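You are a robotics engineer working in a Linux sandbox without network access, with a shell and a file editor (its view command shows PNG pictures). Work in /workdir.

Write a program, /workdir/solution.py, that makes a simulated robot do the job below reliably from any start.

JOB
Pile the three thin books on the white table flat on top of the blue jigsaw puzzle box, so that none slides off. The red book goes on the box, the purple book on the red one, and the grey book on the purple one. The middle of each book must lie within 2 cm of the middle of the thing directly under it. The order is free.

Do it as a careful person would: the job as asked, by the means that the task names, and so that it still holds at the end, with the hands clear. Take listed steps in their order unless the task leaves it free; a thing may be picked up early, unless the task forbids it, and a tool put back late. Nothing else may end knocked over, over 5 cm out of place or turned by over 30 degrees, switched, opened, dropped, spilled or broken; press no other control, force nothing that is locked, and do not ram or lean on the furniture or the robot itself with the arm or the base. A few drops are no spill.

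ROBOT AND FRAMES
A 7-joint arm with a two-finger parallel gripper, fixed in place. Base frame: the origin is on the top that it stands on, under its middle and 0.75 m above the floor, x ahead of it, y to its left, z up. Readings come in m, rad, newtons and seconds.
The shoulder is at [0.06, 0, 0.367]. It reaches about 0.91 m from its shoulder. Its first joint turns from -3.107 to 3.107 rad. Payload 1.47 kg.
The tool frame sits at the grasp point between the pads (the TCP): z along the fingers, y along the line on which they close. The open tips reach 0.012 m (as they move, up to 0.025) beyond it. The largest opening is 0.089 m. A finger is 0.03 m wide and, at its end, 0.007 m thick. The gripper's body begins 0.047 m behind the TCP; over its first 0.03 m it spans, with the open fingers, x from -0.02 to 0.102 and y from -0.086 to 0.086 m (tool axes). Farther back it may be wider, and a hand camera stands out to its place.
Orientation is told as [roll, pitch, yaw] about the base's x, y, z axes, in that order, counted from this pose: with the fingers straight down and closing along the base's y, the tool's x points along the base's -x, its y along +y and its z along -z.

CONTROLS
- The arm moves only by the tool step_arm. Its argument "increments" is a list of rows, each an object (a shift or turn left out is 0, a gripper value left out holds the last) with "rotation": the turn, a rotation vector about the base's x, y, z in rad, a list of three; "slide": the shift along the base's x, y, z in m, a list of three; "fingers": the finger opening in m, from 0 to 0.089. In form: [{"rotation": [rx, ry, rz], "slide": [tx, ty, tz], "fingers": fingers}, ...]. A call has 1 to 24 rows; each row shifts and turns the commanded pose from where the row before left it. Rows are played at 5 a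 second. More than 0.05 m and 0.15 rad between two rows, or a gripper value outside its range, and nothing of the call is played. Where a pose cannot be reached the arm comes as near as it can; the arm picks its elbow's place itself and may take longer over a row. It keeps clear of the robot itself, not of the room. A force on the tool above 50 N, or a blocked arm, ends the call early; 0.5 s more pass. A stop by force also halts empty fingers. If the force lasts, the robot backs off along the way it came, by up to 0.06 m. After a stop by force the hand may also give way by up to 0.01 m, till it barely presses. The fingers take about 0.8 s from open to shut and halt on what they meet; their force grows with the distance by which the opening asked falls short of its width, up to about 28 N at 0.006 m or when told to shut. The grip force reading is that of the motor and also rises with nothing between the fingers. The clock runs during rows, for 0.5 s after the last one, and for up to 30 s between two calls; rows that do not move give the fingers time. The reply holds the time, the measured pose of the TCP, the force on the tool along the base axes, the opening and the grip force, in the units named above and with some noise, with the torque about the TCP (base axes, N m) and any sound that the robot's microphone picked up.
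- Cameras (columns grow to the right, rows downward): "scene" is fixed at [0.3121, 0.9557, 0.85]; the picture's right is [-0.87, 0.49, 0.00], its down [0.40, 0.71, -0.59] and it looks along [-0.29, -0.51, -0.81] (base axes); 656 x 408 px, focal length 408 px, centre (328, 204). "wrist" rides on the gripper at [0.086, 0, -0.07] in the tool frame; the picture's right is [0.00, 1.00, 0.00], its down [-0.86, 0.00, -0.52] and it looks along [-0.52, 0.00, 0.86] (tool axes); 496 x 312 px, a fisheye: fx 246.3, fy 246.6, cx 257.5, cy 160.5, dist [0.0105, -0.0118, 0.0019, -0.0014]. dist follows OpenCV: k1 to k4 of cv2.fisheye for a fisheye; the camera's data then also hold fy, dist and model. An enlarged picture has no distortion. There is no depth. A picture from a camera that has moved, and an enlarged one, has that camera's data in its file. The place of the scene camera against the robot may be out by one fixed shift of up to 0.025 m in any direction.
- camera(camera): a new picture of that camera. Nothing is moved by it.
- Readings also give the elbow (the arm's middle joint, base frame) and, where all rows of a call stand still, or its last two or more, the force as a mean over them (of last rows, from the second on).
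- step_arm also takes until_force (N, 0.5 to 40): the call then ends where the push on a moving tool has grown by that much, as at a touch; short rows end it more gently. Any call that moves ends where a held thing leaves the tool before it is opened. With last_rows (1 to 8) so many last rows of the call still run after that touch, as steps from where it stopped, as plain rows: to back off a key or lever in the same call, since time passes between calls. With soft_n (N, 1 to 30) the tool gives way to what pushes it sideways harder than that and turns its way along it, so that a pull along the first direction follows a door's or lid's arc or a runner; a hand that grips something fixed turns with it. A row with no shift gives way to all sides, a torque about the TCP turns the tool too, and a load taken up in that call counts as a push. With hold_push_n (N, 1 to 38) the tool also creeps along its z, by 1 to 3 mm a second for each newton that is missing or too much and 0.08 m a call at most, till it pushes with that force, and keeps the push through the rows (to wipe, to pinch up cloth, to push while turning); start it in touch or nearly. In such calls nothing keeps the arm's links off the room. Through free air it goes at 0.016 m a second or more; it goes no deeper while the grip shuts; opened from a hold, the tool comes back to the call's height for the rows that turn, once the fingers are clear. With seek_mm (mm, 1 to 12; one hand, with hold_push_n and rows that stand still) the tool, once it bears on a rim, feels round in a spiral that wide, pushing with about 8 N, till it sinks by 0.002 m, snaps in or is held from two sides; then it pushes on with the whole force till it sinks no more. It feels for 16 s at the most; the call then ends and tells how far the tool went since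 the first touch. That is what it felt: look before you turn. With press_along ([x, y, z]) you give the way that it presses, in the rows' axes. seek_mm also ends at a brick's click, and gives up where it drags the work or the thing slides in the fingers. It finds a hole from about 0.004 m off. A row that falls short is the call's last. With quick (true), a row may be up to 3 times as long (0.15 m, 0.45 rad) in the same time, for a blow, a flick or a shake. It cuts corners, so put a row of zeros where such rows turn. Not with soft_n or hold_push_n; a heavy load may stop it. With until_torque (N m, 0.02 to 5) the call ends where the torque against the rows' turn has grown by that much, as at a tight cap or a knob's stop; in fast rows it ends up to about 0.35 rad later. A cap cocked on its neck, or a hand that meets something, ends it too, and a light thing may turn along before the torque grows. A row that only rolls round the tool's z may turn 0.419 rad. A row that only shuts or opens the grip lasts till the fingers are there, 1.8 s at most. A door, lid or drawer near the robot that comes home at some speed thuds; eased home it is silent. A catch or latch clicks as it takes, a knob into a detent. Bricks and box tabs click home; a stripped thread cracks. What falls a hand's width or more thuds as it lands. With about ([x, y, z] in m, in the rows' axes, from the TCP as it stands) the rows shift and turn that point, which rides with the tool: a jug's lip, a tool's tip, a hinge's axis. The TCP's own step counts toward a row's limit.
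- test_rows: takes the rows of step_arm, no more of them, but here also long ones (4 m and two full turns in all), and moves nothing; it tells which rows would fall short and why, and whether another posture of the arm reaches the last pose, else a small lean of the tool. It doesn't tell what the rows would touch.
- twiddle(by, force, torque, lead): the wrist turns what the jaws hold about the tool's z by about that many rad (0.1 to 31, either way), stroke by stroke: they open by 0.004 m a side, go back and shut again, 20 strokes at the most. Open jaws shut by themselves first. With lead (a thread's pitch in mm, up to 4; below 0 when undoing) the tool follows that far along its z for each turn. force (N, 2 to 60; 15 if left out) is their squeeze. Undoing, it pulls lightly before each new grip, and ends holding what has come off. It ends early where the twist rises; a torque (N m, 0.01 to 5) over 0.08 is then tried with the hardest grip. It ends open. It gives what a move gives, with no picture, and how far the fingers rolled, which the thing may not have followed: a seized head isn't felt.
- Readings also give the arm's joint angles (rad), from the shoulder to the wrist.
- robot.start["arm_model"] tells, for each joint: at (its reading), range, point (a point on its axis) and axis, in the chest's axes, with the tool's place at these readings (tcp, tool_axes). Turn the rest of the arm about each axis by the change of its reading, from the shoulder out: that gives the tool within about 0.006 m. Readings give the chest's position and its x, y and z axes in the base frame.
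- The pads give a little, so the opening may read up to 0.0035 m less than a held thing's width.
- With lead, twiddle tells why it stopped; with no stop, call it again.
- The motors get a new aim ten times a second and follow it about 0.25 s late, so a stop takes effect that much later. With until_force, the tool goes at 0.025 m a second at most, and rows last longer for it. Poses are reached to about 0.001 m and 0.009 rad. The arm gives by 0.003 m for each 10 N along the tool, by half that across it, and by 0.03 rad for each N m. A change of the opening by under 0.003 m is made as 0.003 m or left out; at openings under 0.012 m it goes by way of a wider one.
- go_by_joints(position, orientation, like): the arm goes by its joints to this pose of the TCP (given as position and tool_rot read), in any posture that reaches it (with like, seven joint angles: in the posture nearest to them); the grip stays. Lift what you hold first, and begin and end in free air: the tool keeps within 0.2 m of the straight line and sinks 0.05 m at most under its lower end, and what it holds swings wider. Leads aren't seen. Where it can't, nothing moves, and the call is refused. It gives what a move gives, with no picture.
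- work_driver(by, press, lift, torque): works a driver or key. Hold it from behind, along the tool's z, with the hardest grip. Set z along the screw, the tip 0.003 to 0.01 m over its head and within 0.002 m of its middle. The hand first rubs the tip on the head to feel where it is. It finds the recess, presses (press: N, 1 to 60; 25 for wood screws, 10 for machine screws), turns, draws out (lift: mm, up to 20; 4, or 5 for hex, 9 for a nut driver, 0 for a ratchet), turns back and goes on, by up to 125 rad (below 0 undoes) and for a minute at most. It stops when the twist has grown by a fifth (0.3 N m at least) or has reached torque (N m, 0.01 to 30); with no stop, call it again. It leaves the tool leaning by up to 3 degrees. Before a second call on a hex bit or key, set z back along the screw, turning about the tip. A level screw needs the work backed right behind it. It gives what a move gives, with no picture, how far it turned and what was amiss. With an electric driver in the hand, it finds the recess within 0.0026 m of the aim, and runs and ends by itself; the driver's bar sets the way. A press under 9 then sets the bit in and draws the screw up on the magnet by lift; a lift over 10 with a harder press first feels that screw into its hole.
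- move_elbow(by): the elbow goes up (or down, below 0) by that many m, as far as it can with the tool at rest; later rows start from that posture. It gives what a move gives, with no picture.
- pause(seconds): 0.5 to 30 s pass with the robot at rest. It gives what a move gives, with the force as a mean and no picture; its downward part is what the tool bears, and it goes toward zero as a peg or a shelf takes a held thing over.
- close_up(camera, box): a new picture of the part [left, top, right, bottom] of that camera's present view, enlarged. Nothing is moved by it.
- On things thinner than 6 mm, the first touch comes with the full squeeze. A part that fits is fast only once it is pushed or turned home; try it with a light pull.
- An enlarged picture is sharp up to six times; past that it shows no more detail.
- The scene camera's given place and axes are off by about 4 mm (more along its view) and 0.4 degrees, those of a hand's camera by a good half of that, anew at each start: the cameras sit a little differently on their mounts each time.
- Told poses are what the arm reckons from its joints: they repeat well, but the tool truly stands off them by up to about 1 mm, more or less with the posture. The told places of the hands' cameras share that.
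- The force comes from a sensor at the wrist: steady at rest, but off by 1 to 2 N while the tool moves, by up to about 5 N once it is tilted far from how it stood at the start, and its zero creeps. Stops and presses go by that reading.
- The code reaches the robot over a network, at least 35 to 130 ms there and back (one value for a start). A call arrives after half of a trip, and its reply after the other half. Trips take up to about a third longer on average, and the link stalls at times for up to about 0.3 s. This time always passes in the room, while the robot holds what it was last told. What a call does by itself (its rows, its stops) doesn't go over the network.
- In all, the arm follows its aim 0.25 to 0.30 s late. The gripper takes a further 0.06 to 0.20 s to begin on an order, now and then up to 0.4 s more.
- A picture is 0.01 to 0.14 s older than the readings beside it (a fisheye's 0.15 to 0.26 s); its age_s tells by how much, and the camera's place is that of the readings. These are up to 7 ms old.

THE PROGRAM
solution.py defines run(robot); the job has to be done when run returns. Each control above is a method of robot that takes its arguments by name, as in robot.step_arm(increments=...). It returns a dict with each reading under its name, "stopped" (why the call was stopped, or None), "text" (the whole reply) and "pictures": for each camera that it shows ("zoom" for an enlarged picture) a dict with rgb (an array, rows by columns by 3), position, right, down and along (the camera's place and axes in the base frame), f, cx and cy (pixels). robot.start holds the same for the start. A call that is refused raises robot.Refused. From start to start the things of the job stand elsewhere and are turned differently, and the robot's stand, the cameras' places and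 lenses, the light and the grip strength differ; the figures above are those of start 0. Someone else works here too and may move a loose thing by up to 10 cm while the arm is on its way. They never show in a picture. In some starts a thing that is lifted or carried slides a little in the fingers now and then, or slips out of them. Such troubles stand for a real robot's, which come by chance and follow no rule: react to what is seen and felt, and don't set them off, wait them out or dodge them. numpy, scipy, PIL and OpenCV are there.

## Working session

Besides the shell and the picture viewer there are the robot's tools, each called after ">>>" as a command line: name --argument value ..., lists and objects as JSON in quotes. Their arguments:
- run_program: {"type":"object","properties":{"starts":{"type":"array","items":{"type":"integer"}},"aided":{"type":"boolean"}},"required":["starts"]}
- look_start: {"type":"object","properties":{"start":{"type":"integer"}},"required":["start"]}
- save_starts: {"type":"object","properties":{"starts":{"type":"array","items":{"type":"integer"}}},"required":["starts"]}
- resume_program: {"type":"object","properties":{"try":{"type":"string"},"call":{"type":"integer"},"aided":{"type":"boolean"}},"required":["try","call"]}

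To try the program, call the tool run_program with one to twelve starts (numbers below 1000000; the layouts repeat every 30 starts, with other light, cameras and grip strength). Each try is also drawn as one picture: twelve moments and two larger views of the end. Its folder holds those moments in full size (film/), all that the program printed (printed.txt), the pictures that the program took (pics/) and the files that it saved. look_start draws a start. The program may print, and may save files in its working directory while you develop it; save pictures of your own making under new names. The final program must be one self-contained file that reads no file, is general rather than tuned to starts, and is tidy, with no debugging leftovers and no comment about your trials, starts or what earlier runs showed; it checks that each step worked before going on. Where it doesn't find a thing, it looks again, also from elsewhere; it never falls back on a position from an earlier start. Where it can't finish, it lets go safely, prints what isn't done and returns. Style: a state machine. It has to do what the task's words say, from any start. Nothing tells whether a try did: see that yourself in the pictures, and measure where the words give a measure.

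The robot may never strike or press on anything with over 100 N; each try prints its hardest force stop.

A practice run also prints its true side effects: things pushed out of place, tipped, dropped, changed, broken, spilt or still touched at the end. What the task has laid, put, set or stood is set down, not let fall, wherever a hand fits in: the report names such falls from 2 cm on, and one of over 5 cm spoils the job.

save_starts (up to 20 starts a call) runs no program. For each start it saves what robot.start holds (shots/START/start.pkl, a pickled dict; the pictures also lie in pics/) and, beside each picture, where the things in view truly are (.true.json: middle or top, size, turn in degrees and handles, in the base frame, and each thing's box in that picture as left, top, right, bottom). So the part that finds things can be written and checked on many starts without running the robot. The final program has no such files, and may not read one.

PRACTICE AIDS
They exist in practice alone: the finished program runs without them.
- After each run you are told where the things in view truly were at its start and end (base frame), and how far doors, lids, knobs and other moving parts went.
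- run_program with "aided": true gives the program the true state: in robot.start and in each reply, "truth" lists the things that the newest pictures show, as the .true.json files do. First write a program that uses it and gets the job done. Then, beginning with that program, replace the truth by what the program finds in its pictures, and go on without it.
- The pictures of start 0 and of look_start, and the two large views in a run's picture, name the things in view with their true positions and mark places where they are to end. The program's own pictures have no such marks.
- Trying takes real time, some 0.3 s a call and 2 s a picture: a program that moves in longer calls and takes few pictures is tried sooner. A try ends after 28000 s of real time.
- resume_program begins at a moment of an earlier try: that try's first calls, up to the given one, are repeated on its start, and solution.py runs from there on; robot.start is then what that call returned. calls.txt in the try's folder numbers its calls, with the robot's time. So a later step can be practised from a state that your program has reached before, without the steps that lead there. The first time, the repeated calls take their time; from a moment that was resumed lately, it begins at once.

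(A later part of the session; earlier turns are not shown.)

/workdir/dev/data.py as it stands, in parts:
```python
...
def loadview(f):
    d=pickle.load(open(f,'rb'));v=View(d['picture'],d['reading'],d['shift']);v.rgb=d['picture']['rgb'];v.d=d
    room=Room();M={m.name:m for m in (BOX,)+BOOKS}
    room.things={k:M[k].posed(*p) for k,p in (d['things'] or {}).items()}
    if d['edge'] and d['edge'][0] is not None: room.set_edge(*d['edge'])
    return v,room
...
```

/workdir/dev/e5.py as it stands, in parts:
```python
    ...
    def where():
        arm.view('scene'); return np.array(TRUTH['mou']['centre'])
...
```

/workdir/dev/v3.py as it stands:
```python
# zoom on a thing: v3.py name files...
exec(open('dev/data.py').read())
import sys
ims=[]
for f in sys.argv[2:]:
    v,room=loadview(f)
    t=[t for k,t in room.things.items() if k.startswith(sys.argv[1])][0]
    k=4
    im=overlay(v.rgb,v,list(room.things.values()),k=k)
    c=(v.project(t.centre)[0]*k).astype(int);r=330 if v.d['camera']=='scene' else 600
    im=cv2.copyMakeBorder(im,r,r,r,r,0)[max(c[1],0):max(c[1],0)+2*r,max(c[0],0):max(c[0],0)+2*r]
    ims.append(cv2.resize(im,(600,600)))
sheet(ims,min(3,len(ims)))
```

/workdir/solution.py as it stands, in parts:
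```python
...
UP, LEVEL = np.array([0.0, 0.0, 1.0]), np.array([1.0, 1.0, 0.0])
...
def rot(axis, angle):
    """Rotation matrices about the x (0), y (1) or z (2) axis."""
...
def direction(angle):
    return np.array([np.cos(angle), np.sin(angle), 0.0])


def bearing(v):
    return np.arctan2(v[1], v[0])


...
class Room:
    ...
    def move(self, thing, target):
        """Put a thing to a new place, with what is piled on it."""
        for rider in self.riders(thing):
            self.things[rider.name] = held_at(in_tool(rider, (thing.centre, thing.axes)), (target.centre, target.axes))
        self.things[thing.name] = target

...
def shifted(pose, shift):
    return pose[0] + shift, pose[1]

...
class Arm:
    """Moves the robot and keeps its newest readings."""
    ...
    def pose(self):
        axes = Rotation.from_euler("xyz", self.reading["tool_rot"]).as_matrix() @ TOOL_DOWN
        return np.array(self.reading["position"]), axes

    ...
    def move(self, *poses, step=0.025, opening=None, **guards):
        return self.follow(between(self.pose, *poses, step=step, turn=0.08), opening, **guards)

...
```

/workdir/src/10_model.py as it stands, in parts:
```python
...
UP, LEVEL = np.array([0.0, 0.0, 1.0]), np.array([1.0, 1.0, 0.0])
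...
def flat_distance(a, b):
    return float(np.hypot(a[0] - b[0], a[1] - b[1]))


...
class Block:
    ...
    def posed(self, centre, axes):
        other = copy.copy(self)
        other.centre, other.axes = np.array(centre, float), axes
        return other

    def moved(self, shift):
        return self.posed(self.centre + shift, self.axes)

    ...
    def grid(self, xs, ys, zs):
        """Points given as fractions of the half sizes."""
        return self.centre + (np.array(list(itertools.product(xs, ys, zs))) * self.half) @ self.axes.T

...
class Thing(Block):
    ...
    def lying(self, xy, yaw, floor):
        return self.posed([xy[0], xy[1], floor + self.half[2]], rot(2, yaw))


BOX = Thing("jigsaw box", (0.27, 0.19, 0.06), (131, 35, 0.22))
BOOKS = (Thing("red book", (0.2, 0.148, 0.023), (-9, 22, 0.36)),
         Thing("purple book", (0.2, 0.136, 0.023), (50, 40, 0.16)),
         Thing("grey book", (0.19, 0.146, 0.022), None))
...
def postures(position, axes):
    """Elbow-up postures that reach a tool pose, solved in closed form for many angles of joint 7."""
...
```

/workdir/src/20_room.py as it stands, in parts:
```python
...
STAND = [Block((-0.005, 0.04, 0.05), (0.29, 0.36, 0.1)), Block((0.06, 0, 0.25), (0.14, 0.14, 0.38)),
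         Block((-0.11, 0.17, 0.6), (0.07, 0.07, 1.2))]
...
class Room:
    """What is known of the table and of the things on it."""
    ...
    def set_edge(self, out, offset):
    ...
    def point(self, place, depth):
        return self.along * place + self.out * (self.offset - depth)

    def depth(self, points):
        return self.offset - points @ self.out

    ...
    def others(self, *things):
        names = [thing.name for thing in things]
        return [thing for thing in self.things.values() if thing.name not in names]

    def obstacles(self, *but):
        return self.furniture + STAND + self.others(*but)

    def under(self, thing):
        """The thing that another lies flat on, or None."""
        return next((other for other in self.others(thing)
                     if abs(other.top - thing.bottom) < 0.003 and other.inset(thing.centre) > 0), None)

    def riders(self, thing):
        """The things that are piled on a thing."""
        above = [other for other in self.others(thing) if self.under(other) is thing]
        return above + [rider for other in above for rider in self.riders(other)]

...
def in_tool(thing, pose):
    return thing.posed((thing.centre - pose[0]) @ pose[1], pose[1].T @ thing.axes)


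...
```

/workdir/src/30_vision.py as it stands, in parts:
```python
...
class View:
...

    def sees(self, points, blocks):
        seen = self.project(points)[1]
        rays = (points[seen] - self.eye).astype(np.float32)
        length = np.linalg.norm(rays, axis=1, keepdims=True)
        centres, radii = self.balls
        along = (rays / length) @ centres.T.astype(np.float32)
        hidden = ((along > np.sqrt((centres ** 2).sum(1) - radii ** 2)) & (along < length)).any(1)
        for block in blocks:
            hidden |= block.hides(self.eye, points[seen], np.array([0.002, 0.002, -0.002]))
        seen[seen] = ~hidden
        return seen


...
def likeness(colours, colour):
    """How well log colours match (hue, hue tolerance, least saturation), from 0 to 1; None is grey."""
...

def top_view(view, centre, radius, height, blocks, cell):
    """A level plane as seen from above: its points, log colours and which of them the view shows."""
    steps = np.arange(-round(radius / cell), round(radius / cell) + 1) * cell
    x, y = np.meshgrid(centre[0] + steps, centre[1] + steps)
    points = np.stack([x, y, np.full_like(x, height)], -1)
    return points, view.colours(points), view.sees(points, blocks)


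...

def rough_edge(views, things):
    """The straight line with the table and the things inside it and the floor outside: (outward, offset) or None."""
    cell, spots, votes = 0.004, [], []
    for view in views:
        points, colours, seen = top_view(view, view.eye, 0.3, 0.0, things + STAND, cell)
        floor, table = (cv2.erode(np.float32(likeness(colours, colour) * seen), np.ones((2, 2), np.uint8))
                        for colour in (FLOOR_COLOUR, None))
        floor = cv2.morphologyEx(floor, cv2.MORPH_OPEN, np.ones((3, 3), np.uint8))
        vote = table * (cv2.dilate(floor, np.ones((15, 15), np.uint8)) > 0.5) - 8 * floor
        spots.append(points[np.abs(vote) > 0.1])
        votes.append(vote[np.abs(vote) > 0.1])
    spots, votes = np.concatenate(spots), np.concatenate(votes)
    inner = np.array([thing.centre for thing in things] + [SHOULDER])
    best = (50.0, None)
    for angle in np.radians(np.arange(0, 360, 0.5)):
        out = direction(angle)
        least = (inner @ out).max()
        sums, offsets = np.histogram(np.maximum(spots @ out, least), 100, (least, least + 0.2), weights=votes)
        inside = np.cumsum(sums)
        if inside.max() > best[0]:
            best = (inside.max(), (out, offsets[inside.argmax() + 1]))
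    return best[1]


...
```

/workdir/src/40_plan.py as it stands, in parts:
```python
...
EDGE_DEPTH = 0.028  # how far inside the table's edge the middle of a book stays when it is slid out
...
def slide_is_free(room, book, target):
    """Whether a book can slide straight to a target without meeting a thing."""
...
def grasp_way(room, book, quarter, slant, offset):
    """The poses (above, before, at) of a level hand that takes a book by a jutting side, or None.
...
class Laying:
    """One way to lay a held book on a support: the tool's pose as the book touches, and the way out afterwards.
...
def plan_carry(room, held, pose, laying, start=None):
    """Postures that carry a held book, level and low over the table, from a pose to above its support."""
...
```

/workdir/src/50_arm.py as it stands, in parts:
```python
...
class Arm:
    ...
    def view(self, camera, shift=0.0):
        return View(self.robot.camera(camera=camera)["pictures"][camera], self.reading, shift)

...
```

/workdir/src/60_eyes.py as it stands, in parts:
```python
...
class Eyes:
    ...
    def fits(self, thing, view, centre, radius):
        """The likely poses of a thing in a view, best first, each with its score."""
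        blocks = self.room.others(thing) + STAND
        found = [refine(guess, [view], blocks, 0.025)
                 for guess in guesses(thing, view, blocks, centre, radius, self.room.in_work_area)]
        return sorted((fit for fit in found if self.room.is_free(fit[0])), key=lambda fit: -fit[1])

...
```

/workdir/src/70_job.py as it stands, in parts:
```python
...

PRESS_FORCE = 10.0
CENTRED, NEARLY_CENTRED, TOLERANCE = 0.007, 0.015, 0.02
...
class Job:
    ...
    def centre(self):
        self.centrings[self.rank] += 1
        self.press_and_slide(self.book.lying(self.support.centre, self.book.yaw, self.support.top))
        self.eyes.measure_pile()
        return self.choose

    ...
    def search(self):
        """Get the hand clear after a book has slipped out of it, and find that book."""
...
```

View /workdir/dev/a.png

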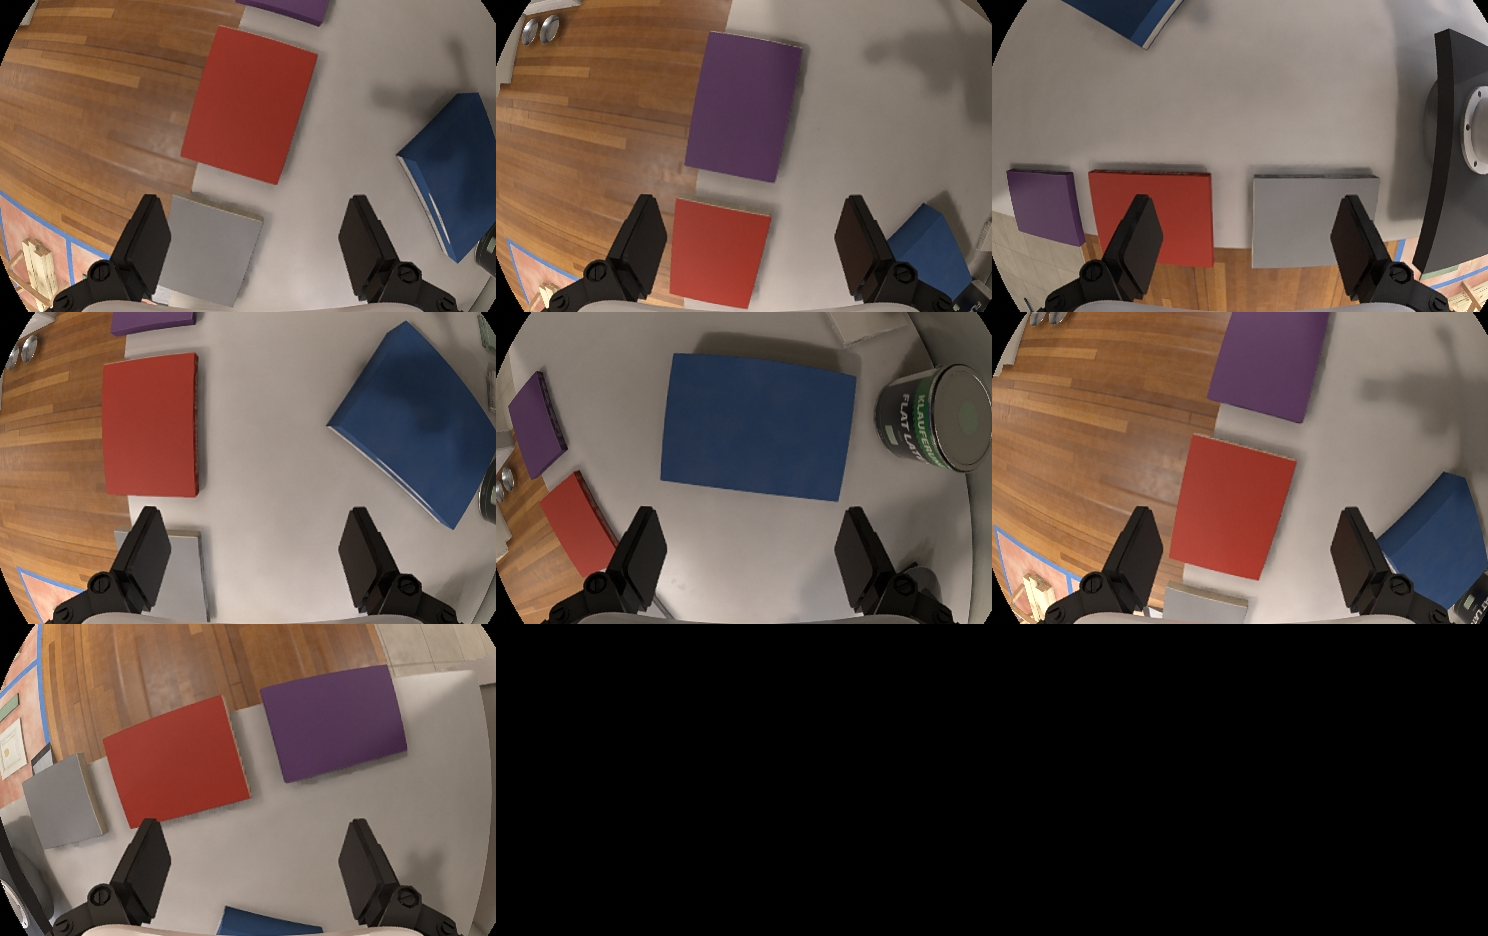

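```bash
cd /workdir; cat > dev/lag.py <<'E'
import re,sys,ast,numpy as np
from scipy.spatial.transform import Rotation
for run in sys.argv[1:]:
    L=[l for l in open(run+'/printed.txt') if 'refine' not in l]
    def P(l,k): return np.array(ast.literal_eval(re.search(' '+k+r'(\[.*?\])',l).group(1)))
    def T(l): return {k:np.array(c) for k,c,_ in ast.literal_eval(l[l.index('['):])}
    for i,l in enumerate(L):
        if 'hold_push' in l and 'hold_push' not in L[i-1]:
            j=i
            while 'hold_push' in L[j+1]: j+=1
            a=[x for x in L[:i] if 'until_force' in x][-1]
            t0=T([x for x in L[:i] if 'picture' in x][-1]);nx=[x for x in L[j:] if 'picture' in x]
            if not nx: continue
            t1=T(nx[0]);d=(P(L[j],'p')-P(a,'p'))[:2];n=d/np.linalg.norm(d)
            top=P(a,'p')[2]-.025
            ks=[k for k in t0 if k in t1 and abs(t0[k][2]+.0115-top)<.008 and np.linalg.norm(t0[k][:2]-P(a,'p')[:2])<.11]
            if not ks: continue
            b=(t1[ks[0]]-t0[ks[0]])[:2]
            R=Rotation.from_euler('xyz',P(a,'r')).as_matrix()@np.diag([-1,1,-1.]);x=R[:2,0]/np.linalg.norm(R[:2,0])
            ang=np.degrees(np.arctan2(x[0]*n[1]-x[1]*n[0],x@n));F=P(L[j],'F')
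            print('%s %s z%.2f d%4.0f ang%5.0f lean%3.0f lag%5.1f side%5.1f Ft%5.1f Fz%5.1f'%(run[5:],ks[0],top,1000*np.linalg.norm(d),ang,np.degrees(np.arccos(-R[2,2])),1000*(d-b)@n,1000*(n[0]*b[1]-n[1]*b[0]),-F[:2]@n,F[2]))
E
python3 dev/lag.py runs/010_* runs/011_start{2,5,6,8} | sort -k5 | awk '{print}' | python3 -c "
import sys,re
L=sys.stdin.readlines();L.sort(key=lambda l:abs(float(re.search(r'ang *(-?\d+)',l).group(1))));print(''.join(L))"; python3 dev/lag.py runs/011_start3 | head -8
```

```text
011_start2 pur z0.11 d  69 ang    4 lean 10 lag  0.5 side  0.0 Ft -1.5 Fz  7.4
011_start5 gre z0.13 d  58 ang    6 lean 10 lag  0.3 side -0.1 Ft  2.2 Fz 10.5
010_start0 pur z0.11 d  72 ang   34 lean 10 lag  1.0 side  4.2 Ft  1.7 Fz  8.9
010_start0 pur z0.02 d  22 ang  -40 lean 10 lag  0.3 side -0.2 Ft  5.7 Fz 12.6
011_start8 pur z0.02 d  29 ang  -48 lean 10 lag  0.7 side  0.6 Ft  0.3 Fz 10.5
011_start6 pur z0.02 d  21 ang  -50 lean 10 lag  0.1 side  1.1 Ft  2.1 Fz 10.0
011_start2 pur z0.11 d  34 ang  -50 lean 10 lag  0.0 side -0.9 Ft  2.1 Fz  8.5
010_start0 gre z0.13 d  41 ang   52 lean 10 lag  0.1 side  0.5 Ft -0.1 Fz  9.6
011_start6 red z0.08 d   9 ang   53 lean 10 lag  0.9 side -1.1 Ft  0.4 Fz  9.3
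010_start7 pur z0.02 d  23 ang  -55 lean 10 lag  1.1 side -0.6 Ft  3.5 Fz  9.8
011_start5 red z0.02 d  24 ang  -59 lean 10 lag -0.1 side  1.3 Ft -1.7 Fz  7.2
010_start0 red z0.02 d  22 ang  -60 lean 10 lag -0.3 side  0.1 Ft -0.7 Fz  9.2
011_start8 red z0.08 d 107 ang   62 lean 10 lag  4.7 side  0.7 Ft  0.3 Fz 10.4
011_start6 red z0.02 d  22 ang  -64 lean 10 lag -0.3 side  0.9 Ft  1.0 Fz  9.6
011_start5 red z0.08 d  86 ang   65 lean 10 lag  6.1 side -1.1 Ft -0.2 Fz  8.2
011_start5 red z0.08 d   9 ang   66 lean 10 lag  0.2 side -0.8 Ft -0.4 Fz  9.7
010_start0 red z0.08 d 124 ang   66 lean 10 lag  3.7 side  1.7 Ft -1.9 Fz  7.5
011_start2 red z0.02 d  24 ang  -71 lean 10 lag  0.3 side  0.8 Ft  0.1 Fz  7.6
011_start6 red z0.08 d  69 ang   71 lean 10 lag  4.7 side  1.1 Ft  3.0 Fz  8.4
010_start11 gre z0.02 d  22 ang   73 lean 10 lag  0.5 side  0.3 Ft  5.0 Fz 10.9
010_start11 red z0.02 d  20 ang   76 lean 10 lag  0.8 side -1.1 Ft  5.0 Fz  9.9
011_start6 gre z0.13 d  43 ang   77 lean 10 lag  0.1 side  0.3 Ft -2.1 Fz  9.6
011_start6 pur z0.11 d  40 ang   92 lean 10 lag  2.1 side  2.6 Ft  4.0 Fz  8.5
010_start11 gre z0.13 d  30 ang  -95 lean 10 lag  0.6 side -0.6 Ft  0.9 Fz 10.4
010_start7 pur z0.11 d  46 ang   96 lean 10 lag  1.8 side  0.5 Ft -0.1 Fz  9.8
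010_start11 red z0.08 d  57 ang  -96 lean 10 lag  7.8 side  4.2 Ft  4.3 Fz  9.2
010_start11 pur z0.11 d  52 ang  -98 lean 10 lag  0.7 side -1.0 Ft -0.6 Fz  9.3
011_start8 red z0.02 d 118 ang -103 lean 10 lag  5.2 side  2.3 Ft  3.8 Fz  9.0
011_start5 pur z0.02 d  44 ang -104 lean 10 lag  0.3 side -0.2 Ft  4.1 Fz  9.4
010_start11 red z0.08 d  13 ang -111 lean 10 lag  4.0 side  1.1 Ft  1.6 Fz  9.6
011_start2 red z0.08 d 104 ang  111 lean 10 lag 13.6 side -4.3 Ft  1.5 Fz  8.0
011_start5 pur z0.11 d  52 ang  112 lean 10 lag -2.3 side  2.0 Ft  2.3 Fz  8.5
010_start7 gre z0.13 d  41 ang  113 lean 10 lag  1.9 side  1.9 Ft  4.0 Fz  9.8
011_start2 gre z0.13 d  60 ang  119 lean 10 lag -0.5 side  0.2 Ft  0.4 Fz  8.2
010_start0 gre z0.02 d 102 ang -123 lean 10 lag  2.6 side  0.4 Ft  0.8 Fz 10.9
010_start7 red z0.08 d  62 ang  125 lean 10 lag  2.8 side -0.6 Ft  3.8 Fz 10.2
011_start2 pur z0.02 d  67 ang -126 lean  1 lag  0.0 side -0.7 Ft  0.1 Fz  6.7
011_start2 red z0.08 d  15 ang  128 lean 10 lag  4.7 side -1.6 Ft  2.1 Fz  6.8
010_start7 red z0.02 d  45 ang -136 lean 10 lag -0.7 side -0.2 Ft  1.1 Fz 10.1
011_start2 red z0.08 d   7 ang  137 lean 10 lag  5.9 side -0.4 Ft  4.3 Fz  7.4
010_start7 red z0.08 d   6 ang  140 lean 10 lag  1.4 side -0.2 Ft  0.7 Fz  9.6
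010_start0 gre z0.02 d 222 ang -155 lean 22 lag  0.5 side  0.2 Ft  1.9 Fz 11.5
011_start5 gre z0.03 d 223 ang -155 lean 22 lag -0.2 side  0.6 Ft  0.9 Fz 10.7
011_start6 gre z0.03 d 183 ang -156 lean 22 lag -0.8 side -0.0 Ft  1.8 Fz 11.9
011_start2 gre z0.02 d 203 ang -162 lean 10 lag -0.6 side -0.0 Ft  1.7 Fz 10.8
010_start7 gre z0.03 d 422 ang -163 lean 22 lag  0.4 side  0.0 Ft  2.3 Fz 10.8
010_start11 pur z0.03 d 242 ang  168 lean 22 lag  0.2 side -0.4 Ft  1.2 Fz 12.0

011_start3 red z0.02 d  29 ang -106 lean 10 lag  2.0 side  3.4 Ft  3.2 Fz  8.2
011_start3 red z0.08 d  95 ang  102 lean 10 lag  7.7 side -6.3 Ft  0.4 Fz  8.1
011_start3 red z0.08 d  10 ang  140 lean 10 lag 10.0 side  0.0 Ft  4.6 Fz  8.8
011_start3 red z0.08 d  10 ang  141 lean 10 lag  9.7 side  0.0 Ft  4.4 Fz  9.1
011_start3 pur z0.02 d  28 ang  -90 lean 10 lag  0.4 side  0.5 Ft  1.2 Fz  9.9
011_start3 pur z0.11 d  62 ang   22 lean 10 lag  1.1 side  0.4 Ft  0.3 Fz  9.5
011_start3 pur z0.11 d  71 ang  -88 lean 10 lag  1.3 side  1.4 Ft -1.3 Fz  7.8
011_start3 red z0.08 d  79 ang  -94 lean 10 lag 35.5 side  6.6 Ft  1.1 Fz  8.8
```

```bash
cd /workdir; grep -n -E ' 11[237]\.[0-9]' runs/011_start3/calls.txt | cut -c1-160; cat > dev/e6.py <<'E'

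def run(robot):
    arm=Arm(robot)
    def truth():
        r=robot.camera(camera='wrist');t=r['truth'];t=t if isinstance(t,list) else t['things']
        return np.array([x for x in t if 'mountain' in x['name']][0]['centre'])
    x=direction(bearing(arm.pose[1][:,0]));home=arm.pose
    for force in (10,13,16):
        for ang in (140,-40,90,-90,180,0):
            arm.move(home,step=.015);t0=truth()
            arm.move(shifted(home,-.06*UP),step=.004,until_force=4)
            s=arm.pose;n=rot(2,np.radians(ang))@x
            r=robot.step_arm(increments=[{}]*3+[{'slide':(n*.0075).tolist()}]*2,hold_push_n=force,press_along=[0,0,-1]);arm.reading=r
            d=arm.pose[0]-s[0];w=arm.opening
            arm.move(shifted(arm.pose,.04*UP),step=.015);d2=arm.pose[0]-s[0]
            b=truth()-t0
            print('F%d ang%4d tcp %.1f (%.1f after lift) dz %.1f book %.1f side %.1f w %.4f'%(force,ang,1000*d@n,1000*d2@n,1000*d[2],1000*b@n,1000*np.cross(n,b)[2],w),r['ft_force'],r['stopped'])
E
cat src/*.py dev/e6.py > solution.py
```

```text
79:79 112.7 s go_by_joints
80:80 113.5 s step_arm
81:81 117.4 s step_arm
82:82 117.5 s camera
83:83 117.7 s camera
```

>>> resume_program --try "011_start3" --call 80 --aided true

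```text
start 3: the program ran to its end; ended at 257 s after 108 calls; force stops 0; side effects: none; picture: runs/012_start3/film.png
truly, at the start (base frame, m): book mountain roads middle [0.502, 0.205, 0.012], turned 135.0 degrees; box of jigsaw puzzle middle [0.392, 0.445, 0.03], turned -24.0 degrees; book garden stories middle [0.325, 0.028, 0.012], turned 135.0 degrees; book desert cooking middle [0.682, 0.386, 0.011], turned 135.0 degrees
truly, at the end (base frame, m): book mountain roads middle [0.457, 0.486, 0.071], turned -117.0 degrees; box of jigsaw puzzle middle [0.394, 0.446, 0.03], turned -25.0 degrees; book garden stories middle [0.325, 0.028, 0.012], turned 135.0 degrees; book desert cooking middle [0.682, 0.386, 0.011], turned 135.0 degrees; lid middle [0.092, 0.757, 0.159], turned 45.0 degrees; paint can middle [0.092, 0.757, 0.079], turned 45.0 degrees
F10 ang 140 tcp 11.2 (16.6 after lift) dz -0.2 book 1.2 side 0.8 w 0.0000 [4.0, -1.1, 7.7] None
F10 ang -40 tcp 16.0 (14.8 after lift) dz -0.4 book 15.7 side 1.5 w 0.0000 [-2.1, -1.6, 9.5] None
F10 ang  90 tcp 16.1 (14.5 after lift) dz -0.2 book 14.8 side -1.3 w 0.0000 [-1.1, 0.4, 7.6] None
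F10 ang -90 tcp 16.6 (15.3 after lift) dz 0.0 book 16.0 side 2.1 w 0.0000 [0.2, -2.2, 9.5] None
F10 ang 180 tcp 9.8 (14.9 after lift) dz 0.1 book 0.0 side 0.0 w 0.0000 [2.7, 3.6, 8.1] None
F10 ang   0 tcp 14.9 (14.3 after lift) dz -0.2 book 12.2 side 0.5 w 0.0000 [-3.1, -4.9, 11.3] None
F13 ang 140 tcp 10.8 (16.0 after lift) dz -0.4 book 8.7 side 2.1 w 0.0000 [2.1, -1.7, 11.7] None
F13 ang -40 tcp 14.4 (14.7 after lift) dz -0.2 book 13.3 side 4.2 w 0.0000 [-3.5, -1.8, 12.5] None
F13 ang  90 tcp 15.3 (14.7 after lift) dz -0.6 book 14.0 side -1.9 w 0.0000 [-1.3, -0.3, 11.7] None
F13 ang -90 tcp 16.0 (15.3 after lift) dz -0.3 book 14.6 side 2.3 w 0.0000 [-0.1, -1.8, 10.7] None
F13 ang 180 tcp 8.7 (15.0 after lift) dz -0.2 book 7.4 side -3.2 w 0.0000 [1.4, 3.9, 11.3] None
F13 ang   0 tcp 16.4 (14.3 after lift) dz -0.5 book 15.0 side 0.1 w 0.0000 [-1.7, -2.5, 12.8] None
F16 ang 140 tcp 10.5 (15.9 after lift) dz -0.2 book 7.7 side 2.3 w 0.0000 [1.6, -2.4, 14.0] None
F16 ang -40 tcp 19.4 (14.8 after lift) dz -0.1 book 17.7 side 1.1 w 0.0000 [0.7, -1.1, 13.7] None
F16 ang  90 tcp 16.7 (14.4 after lift) dz -0.2 book 14.6 side -2.7 w 0.0000 [-1.8, 1.2, 12.9] None
F16 ang -90 tcp 17.4 (14.7 after lift) dz -0.1 book 17.6 side 3.3 w 0.0000 [1.9, -2.5, 14.5] None
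F16 ang 180 tcp 10.2 (15.7 after lift) dz 0.0 book 8.6 side -4.8 w 0.0000 [1.5, 2.3, 12.7] None
F16 ang   0 tcp 17.6 (14.6 after lift) dz -0.5 book 14.8 side -6.3 w 0.0000 [-1.7, -4.3, 15.3] None
```

```bash
cd /workdir; sed -i 's/^PRESS_FORCE = 10.0/PRESS_FORCE = 13.0/' src/70_job.py
cat > dev/p2.py <<'E'
exec(open('dev/data.py').read())
import time
room=Room()
room.things={'red book':BOOKS[0].lying((.234,.407),np.radians(81),.06),'purple book':BOOKS[1].lying((.26,.001),np.radians(45),0),'jigsaw box':BOX.lying((.228,.403),np.radians(-3),0),'grey book':BOOKS[2].lying((.647,.421),np.radians(45),0)}
room.set_edge(direction(np.radians(-44.86)),.2109)
book,support=room.things['purple book'],room.things['red book']
print('place',book.centre@room.along,'depth',room.depth(book.centre))
for place in np.arange(.16,.65,.04):
    t=book.lying(room.point(place,EDGE_DEPTH),book.yaw,0)
    row=''
    for slant in (0,15,-15,28,-28,38,-38,48,-48):
        q=[q for q in range(4) if direction(book.yaw+q*np.pi/2)@room.out<-.55][0]
        way=grasp_way(room,t,q,np.radians(slant),0)
        if way is None: row+='   .    ';continue
        held=in_tool(t,way[-1])
        L=[Laying(held,support,*c) for c in itertools.product(range(4), np.radians([0, -12, 12, -25, 25]), (0, -0.035, 0.035), (False, True))]
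        a=[l for l in L if l.margin>.02];b=[l for l in a if len(postures(*l.pose))];c=[l for l in b if l.fits(room.obstacles(held))]
        d=[l for l in c[:6] if plan_carry(room,held,way[-1],l) is not None]
        row+=' %d/%d/%d/%d'%(len(a),len(b),len(c),len(d))
    print('%.2f'%place,slide_is_free(room,t,t),row,flush=True)
E
OMP_NUM_THREADS=1 python3 dev/p2.py
```

```text
place 0.18410682235009826 depth 0.027308938223699564
0.16 False  72/46/2/0 112/68/9/0 112/74/2/0 112/64/12/0 112/74/0/0 112/60/14/0 112/74/0/0   .       .    
0.20 True  72/46/2/2 112/68/9/6 112/74/2/2 112/64/12/6 112/74/0/0 112/60/14/6 112/74/0/0   .       .    
0.24 True  72/46/2/2 112/68/9/6 112/74/2/2   .     112/74/0/0   .     112/74/0/0   .       .    
0.28 True  72/46/2/2   .     112/74/2/2   .     112/74/0/0   .     112/74/0/0   .       .    
0.32 True  72/46/2/2   .     112/74/2/2   .     112/74/0/0   .     112/74/0/0   .       .    
0.36 True  72/46/2/2   .     112/74/2/2   .     112/74/0/0   .     112/74/0/0   .       .    
0.40 True    .       .     112/74/2/2   .     112/74/0/0   .     112/74/0/0   .       .    
0.44 True    .       .     112/74/2/2   .     112/74/0/0   .     112/74/0/0   .       .    
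0.48 True    .       .       .       .     112/74/0/0   .     112/74/0/0   .       .    
0.52 True    .       .       .       .     112/74/0/0   .     112/74/0/0   .       .    
0.56 False    .       .       .       .     112/74/0/0   .     112/74/0/0   .       .    
0.60 False    .       .       .       .       .       .     112/74/0/0   .       .    
0.64 False    .       .       .       .       .       .     112/74/0/0   .       .    
```

```bash
cd /workdir; python3 - <<'E'
def sub(f,a,b):
    s=open(f).read();assert s.count(a)==1,(f,a,s.count(a));open(f,'w').write(s.replace(a,b))
f='src/30_vision.py'
sub(f,'''        floor = cv2.morphologyEx(floor, cv2.MORPH_OPEN, np.ones((3, 3), np.uint8))
''','''        _, patches, sizes, _ = cv2.connectedComponentsWithStats(np.uint8(floor > 0.3))
        floor *= sizes[patches, cv2.CC_STAT_AREA] * cell ** 2 > 0.005
''')
sub(f,'''def top_view(''','''def stray_area(thing, view, blocks, earlier=None):
    """How much of a thing's top, as far as it should show, has another colour; in an earlier view it did not."""
    cell = 0.005
    points = thing.grid(*(np.arange(0.008 - half, half - 0.007, cell) / half for half in thing.half[:2]), [1])

    def wrong(view):
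        return likeness(view.colours(points[None])[0], thing.colour) < 0.2

    stray = view.sees(points, blocks, 0.008) & wrong(view)
    if earlier is not None:
        stray &= ~(earlier.sees(points, []) & wrong(earlier))
    return stray.sum() * cell ** 2


def top_view(''')
sub(f,'def sees(self, points, blocks):','def sees(self, points, blocks, grow=0.002):')
sub(f,'np.array([0.002, 0.002, -0.002])','np.array([grow, grow, -0.002])')
sub(f,'''def rough_edge(''','''def by_colour(thing, view, blocks):
    """Where a partly covered thing is by the patches of its colour, seen from above; it stays if they allow."""
    cell = 0.003
    points, colours, seen = top_view(view, thing.centre, 0.3, thing.top, blocks, cell)
    size, face = len(points), tuple(int(n) for n in 2 * np.floor(thing.half[:2] / cell) - 1)
    evidence = np.float32(2 * likeness(colours, thing.colour) - 1) * cv2.erode(np.uint8(seen), np.ones((3, 3)))
    away = np.linalg.norm((points - thing.centre) * LEVEL, axis=-1)
    best = (-np.inf, thing)
    for turn in np.radians(range(-90, 90, 2)):
        warp = cv2.getRotationMatrix2D(((size - 1) / 2,) * 2, np.degrees(thing.yaw + turn), 1)
        area = cv2.boxFilter(cv2.warpAffine(evidence, warp, (size, size)), -1, face, normalize=False) * cell ** 2
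        area = cv2.warpAffine(area, warp, (size, size), flags=cv2.INTER_LINEAR | cv2.WARP_INVERSE_MAP)
        change = away + 0.08 * abs(turn)
        gain = np.where(away < 0.13, area - 0.008 * change - 0.0003 * (change > 0.001), -np.inf)
        if gain.max() > best[0]:
            best = (gain.max(), thing.lying(points.reshape(-1, 3)[gain.argmax()], thing.yaw + turn, thing.bottom))
    return best[1]


def rough_edge(''')
E
cat > dev/b2.py <<'E'
# stray area on saved scene views, unmoved and moved
exec(open('dev/data.py').read())
import sys,os
rng=np.random.default_rng(0);rows=[];mv=[]
for run in sys.argv[1:]:
    for f in sorted(glob.glob(run+'/view*.pkl')):
        v,room=loadview(f);d=v.d
        if d['camera']!='scene' or not np.any(d['shift']): continue
        if any(np.linalg.norm(room.things[k].centre-t['centre'])>.018 for k,t in d['truth'].items()): continue
        held=[t for t in room.others() if t.bottom>.01 and room.under(t) is None]
        for t in room.others(*held):
            if t.colour: rows.append((1e4*stray_area(t,v,room.others(t)+STAND),t.name[:3],f,d['state']))
        box=room.things[BOX.name]
        if d['state'] in('carry','lay','grasp'):
            for dist in (.03,.05,.08):
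                r=copy.copy(room);r.things=dict(room.things);r.move(box,box.moved(dist*direction(rng.uniform(0,7))));b=r.things[BOX.name]
                mv.append((d['state'],dist,1e4*sum(stray_area(t,v,r.others(t)+STAND) for t in [b]+r.riders(b) if t.colour)))
rows.sort(reverse=True);print(len(rows),np.percentile([r[0] for r in rows],[50,90,97]))
for r in rows[:12]: print('%.1f %s %s %s'%r)
for s in ('grasp','carry','lay'):
    for dist in (.03,.05,.08): print(s,dist,np.percentile([m[2] for m in mv if m[:2]==(s,dist)],[0,5,20,50]))
E
cat > dev/b3.py <<'E'
# by_colour on saved look-down views of the pile: unmoved and with a wrong prior
exec(open('dev/data.py').read())
import sys,os
rng=np.random.default_rng(0);rows=[]
for run in sys.argv[1:]:
    files=sorted(glob.glob(run+'/view*.pkl'))
    for f,g in zip(files,files[1:]):
        v,_=loadview(f);d=v.d
        if d['camera']!='wrist' or d['state'] not in('lay','centre','inspect','review'): continue
        room=loadview(g)[1];box=room.things[BOX.name];pile=[box]+room.riders(box)
        if v.eye[2]-max(t.top for t in pile)<.2 or len(pile)<2: continue
        if any(k not in d['truth'] or np.linalg.norm(room.things[k].centre-d['truth'][k]['centre'])>.008 for k in [t.name for t in pile]): continue
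        for t in sorted(pile,key=lambda t:t.top)[:-1]:
            bl=room.others(t)+STAND;true=np.array(d['truth'][t.name]['centre'])
            r=[1000*flat_distance(by_colour(t,v,bl).centre,t.centre)]
            for dist in (.025,.07):
                r.append(1000*flat_distance(by_colour(t.posed(t.centre+dist*direction(rng.uniform(0,7)),t.axes@rot(2,rng.uniform(-.2,.2))),v,bl).centre,true))
            rows.append((*r,t.name[:3],len(pile),f))
for k in ('jig','red','pur'):
    r=np.array([x[:3] for x in rows if x[3]==k]);print(k,len(r),'moved-when-right',np.percentile(r[:,0],[50,90,100]),'err from 25',np.percentile(r[:,1],[50,90,100]),'from 70',np.percentile(r[:,2],[50,90,100]))
for x in sorted(rows,reverse=True)[:8]: print('%.0f %.0f %.0f %s %d %s'%x)
E
export OMP_NUM_THREADS=1; python3 dev/b2.py runs/010_* runs/011_* > /tmp/o & python3 dev/b3.py runs/010_* runs/011_start{2,5,6}; wait; cat /tmp/o
```

```text
jig 39 moved-when-right [0.    3.    4.243] err from 25 [2.591 5.97  7.174] from 70 [3.001 5.789 8.515]
red 19 moved-when-right [0.    0.6   4.243] err from 25 [ 4.921 12.706 16.864] from 70 [ 4.54  12.659 23.651]
pur 7 moved-when-right [0.    1.697 4.243] err from 25 [ 5.367 10.599 13.244] from 70 [ 3.456 10.449 16.224]
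4 6 6 red 3 runs/011_start2/view047.pkl
4 4 2 jig 2 runs/010_start11/view022.pkl
4 3 3 jig 2 runs/010_start11/view025.pkl
4 3 4 jig 3 runs/010_start11/view037.pkl
4 2 3 pur 4 runs/010_start0/view064.pkl
3 3 4 jig 2 runs/010_start7/view024.pkl
3 3 1 jig 2 runs/010_start7/view027.pkl
3 7 7 red 3 runs/011_start5/view036.pkl
604 [0.    0.25  1.477]
15.8 pur runs/011_start3/view107.pkl lay
15.3 pur runs/011_start3/view106.pkl carry
11.5 jig runs/010_start11/view018.pkl carry
10.0 jig runs/011_start3/view018.pkl carry
9.2 red runs/011_start2/view010.pkl survey
9.2 jig runs/011_start3/view019.pkl lay
8.2 pur runs/011_start2/view012.pkl locate
8.2 jig runs/010_start11/view029.pkl slide
5.5 jig runs/011_start3/view022.pkl centre
4.5 red runs/011_start6/view010.pkl survey
4.2 pur runs/011_start3/view010.pkl survey
3.5 red runs/010_start0/view010.pkl survey
grasp 0.03 [ 9.75  19.012 37.25  59.375]
grasp 0.05 [ 19.5    37.712  71.85  104.875]
grasp 0.08 [ 88.75  101.213 141.55  161.25 ]
carry 0.03 [ 0.75   1.325  9.5   23.75 ]
carry 0.05 [23.25  24.288 43.7   75.25 ]
carry 0.08 [ 12.5   47.75  78.5  127.25]
lay 0.03 [ 3.    9.   16.15 39.5 ]
lay 0.05 [14.25 18.3  44.   89.25]
lay 0.08 [ 46.75  52.75  72.2  113.5 ]
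```

```bash
cd /workdir; python3 dev/v3.py jig runs/011_start3/view106.pkl runs/010_start11/view018.pkl runs/010_start11/view029.pkl
```

```text
(no output)
```

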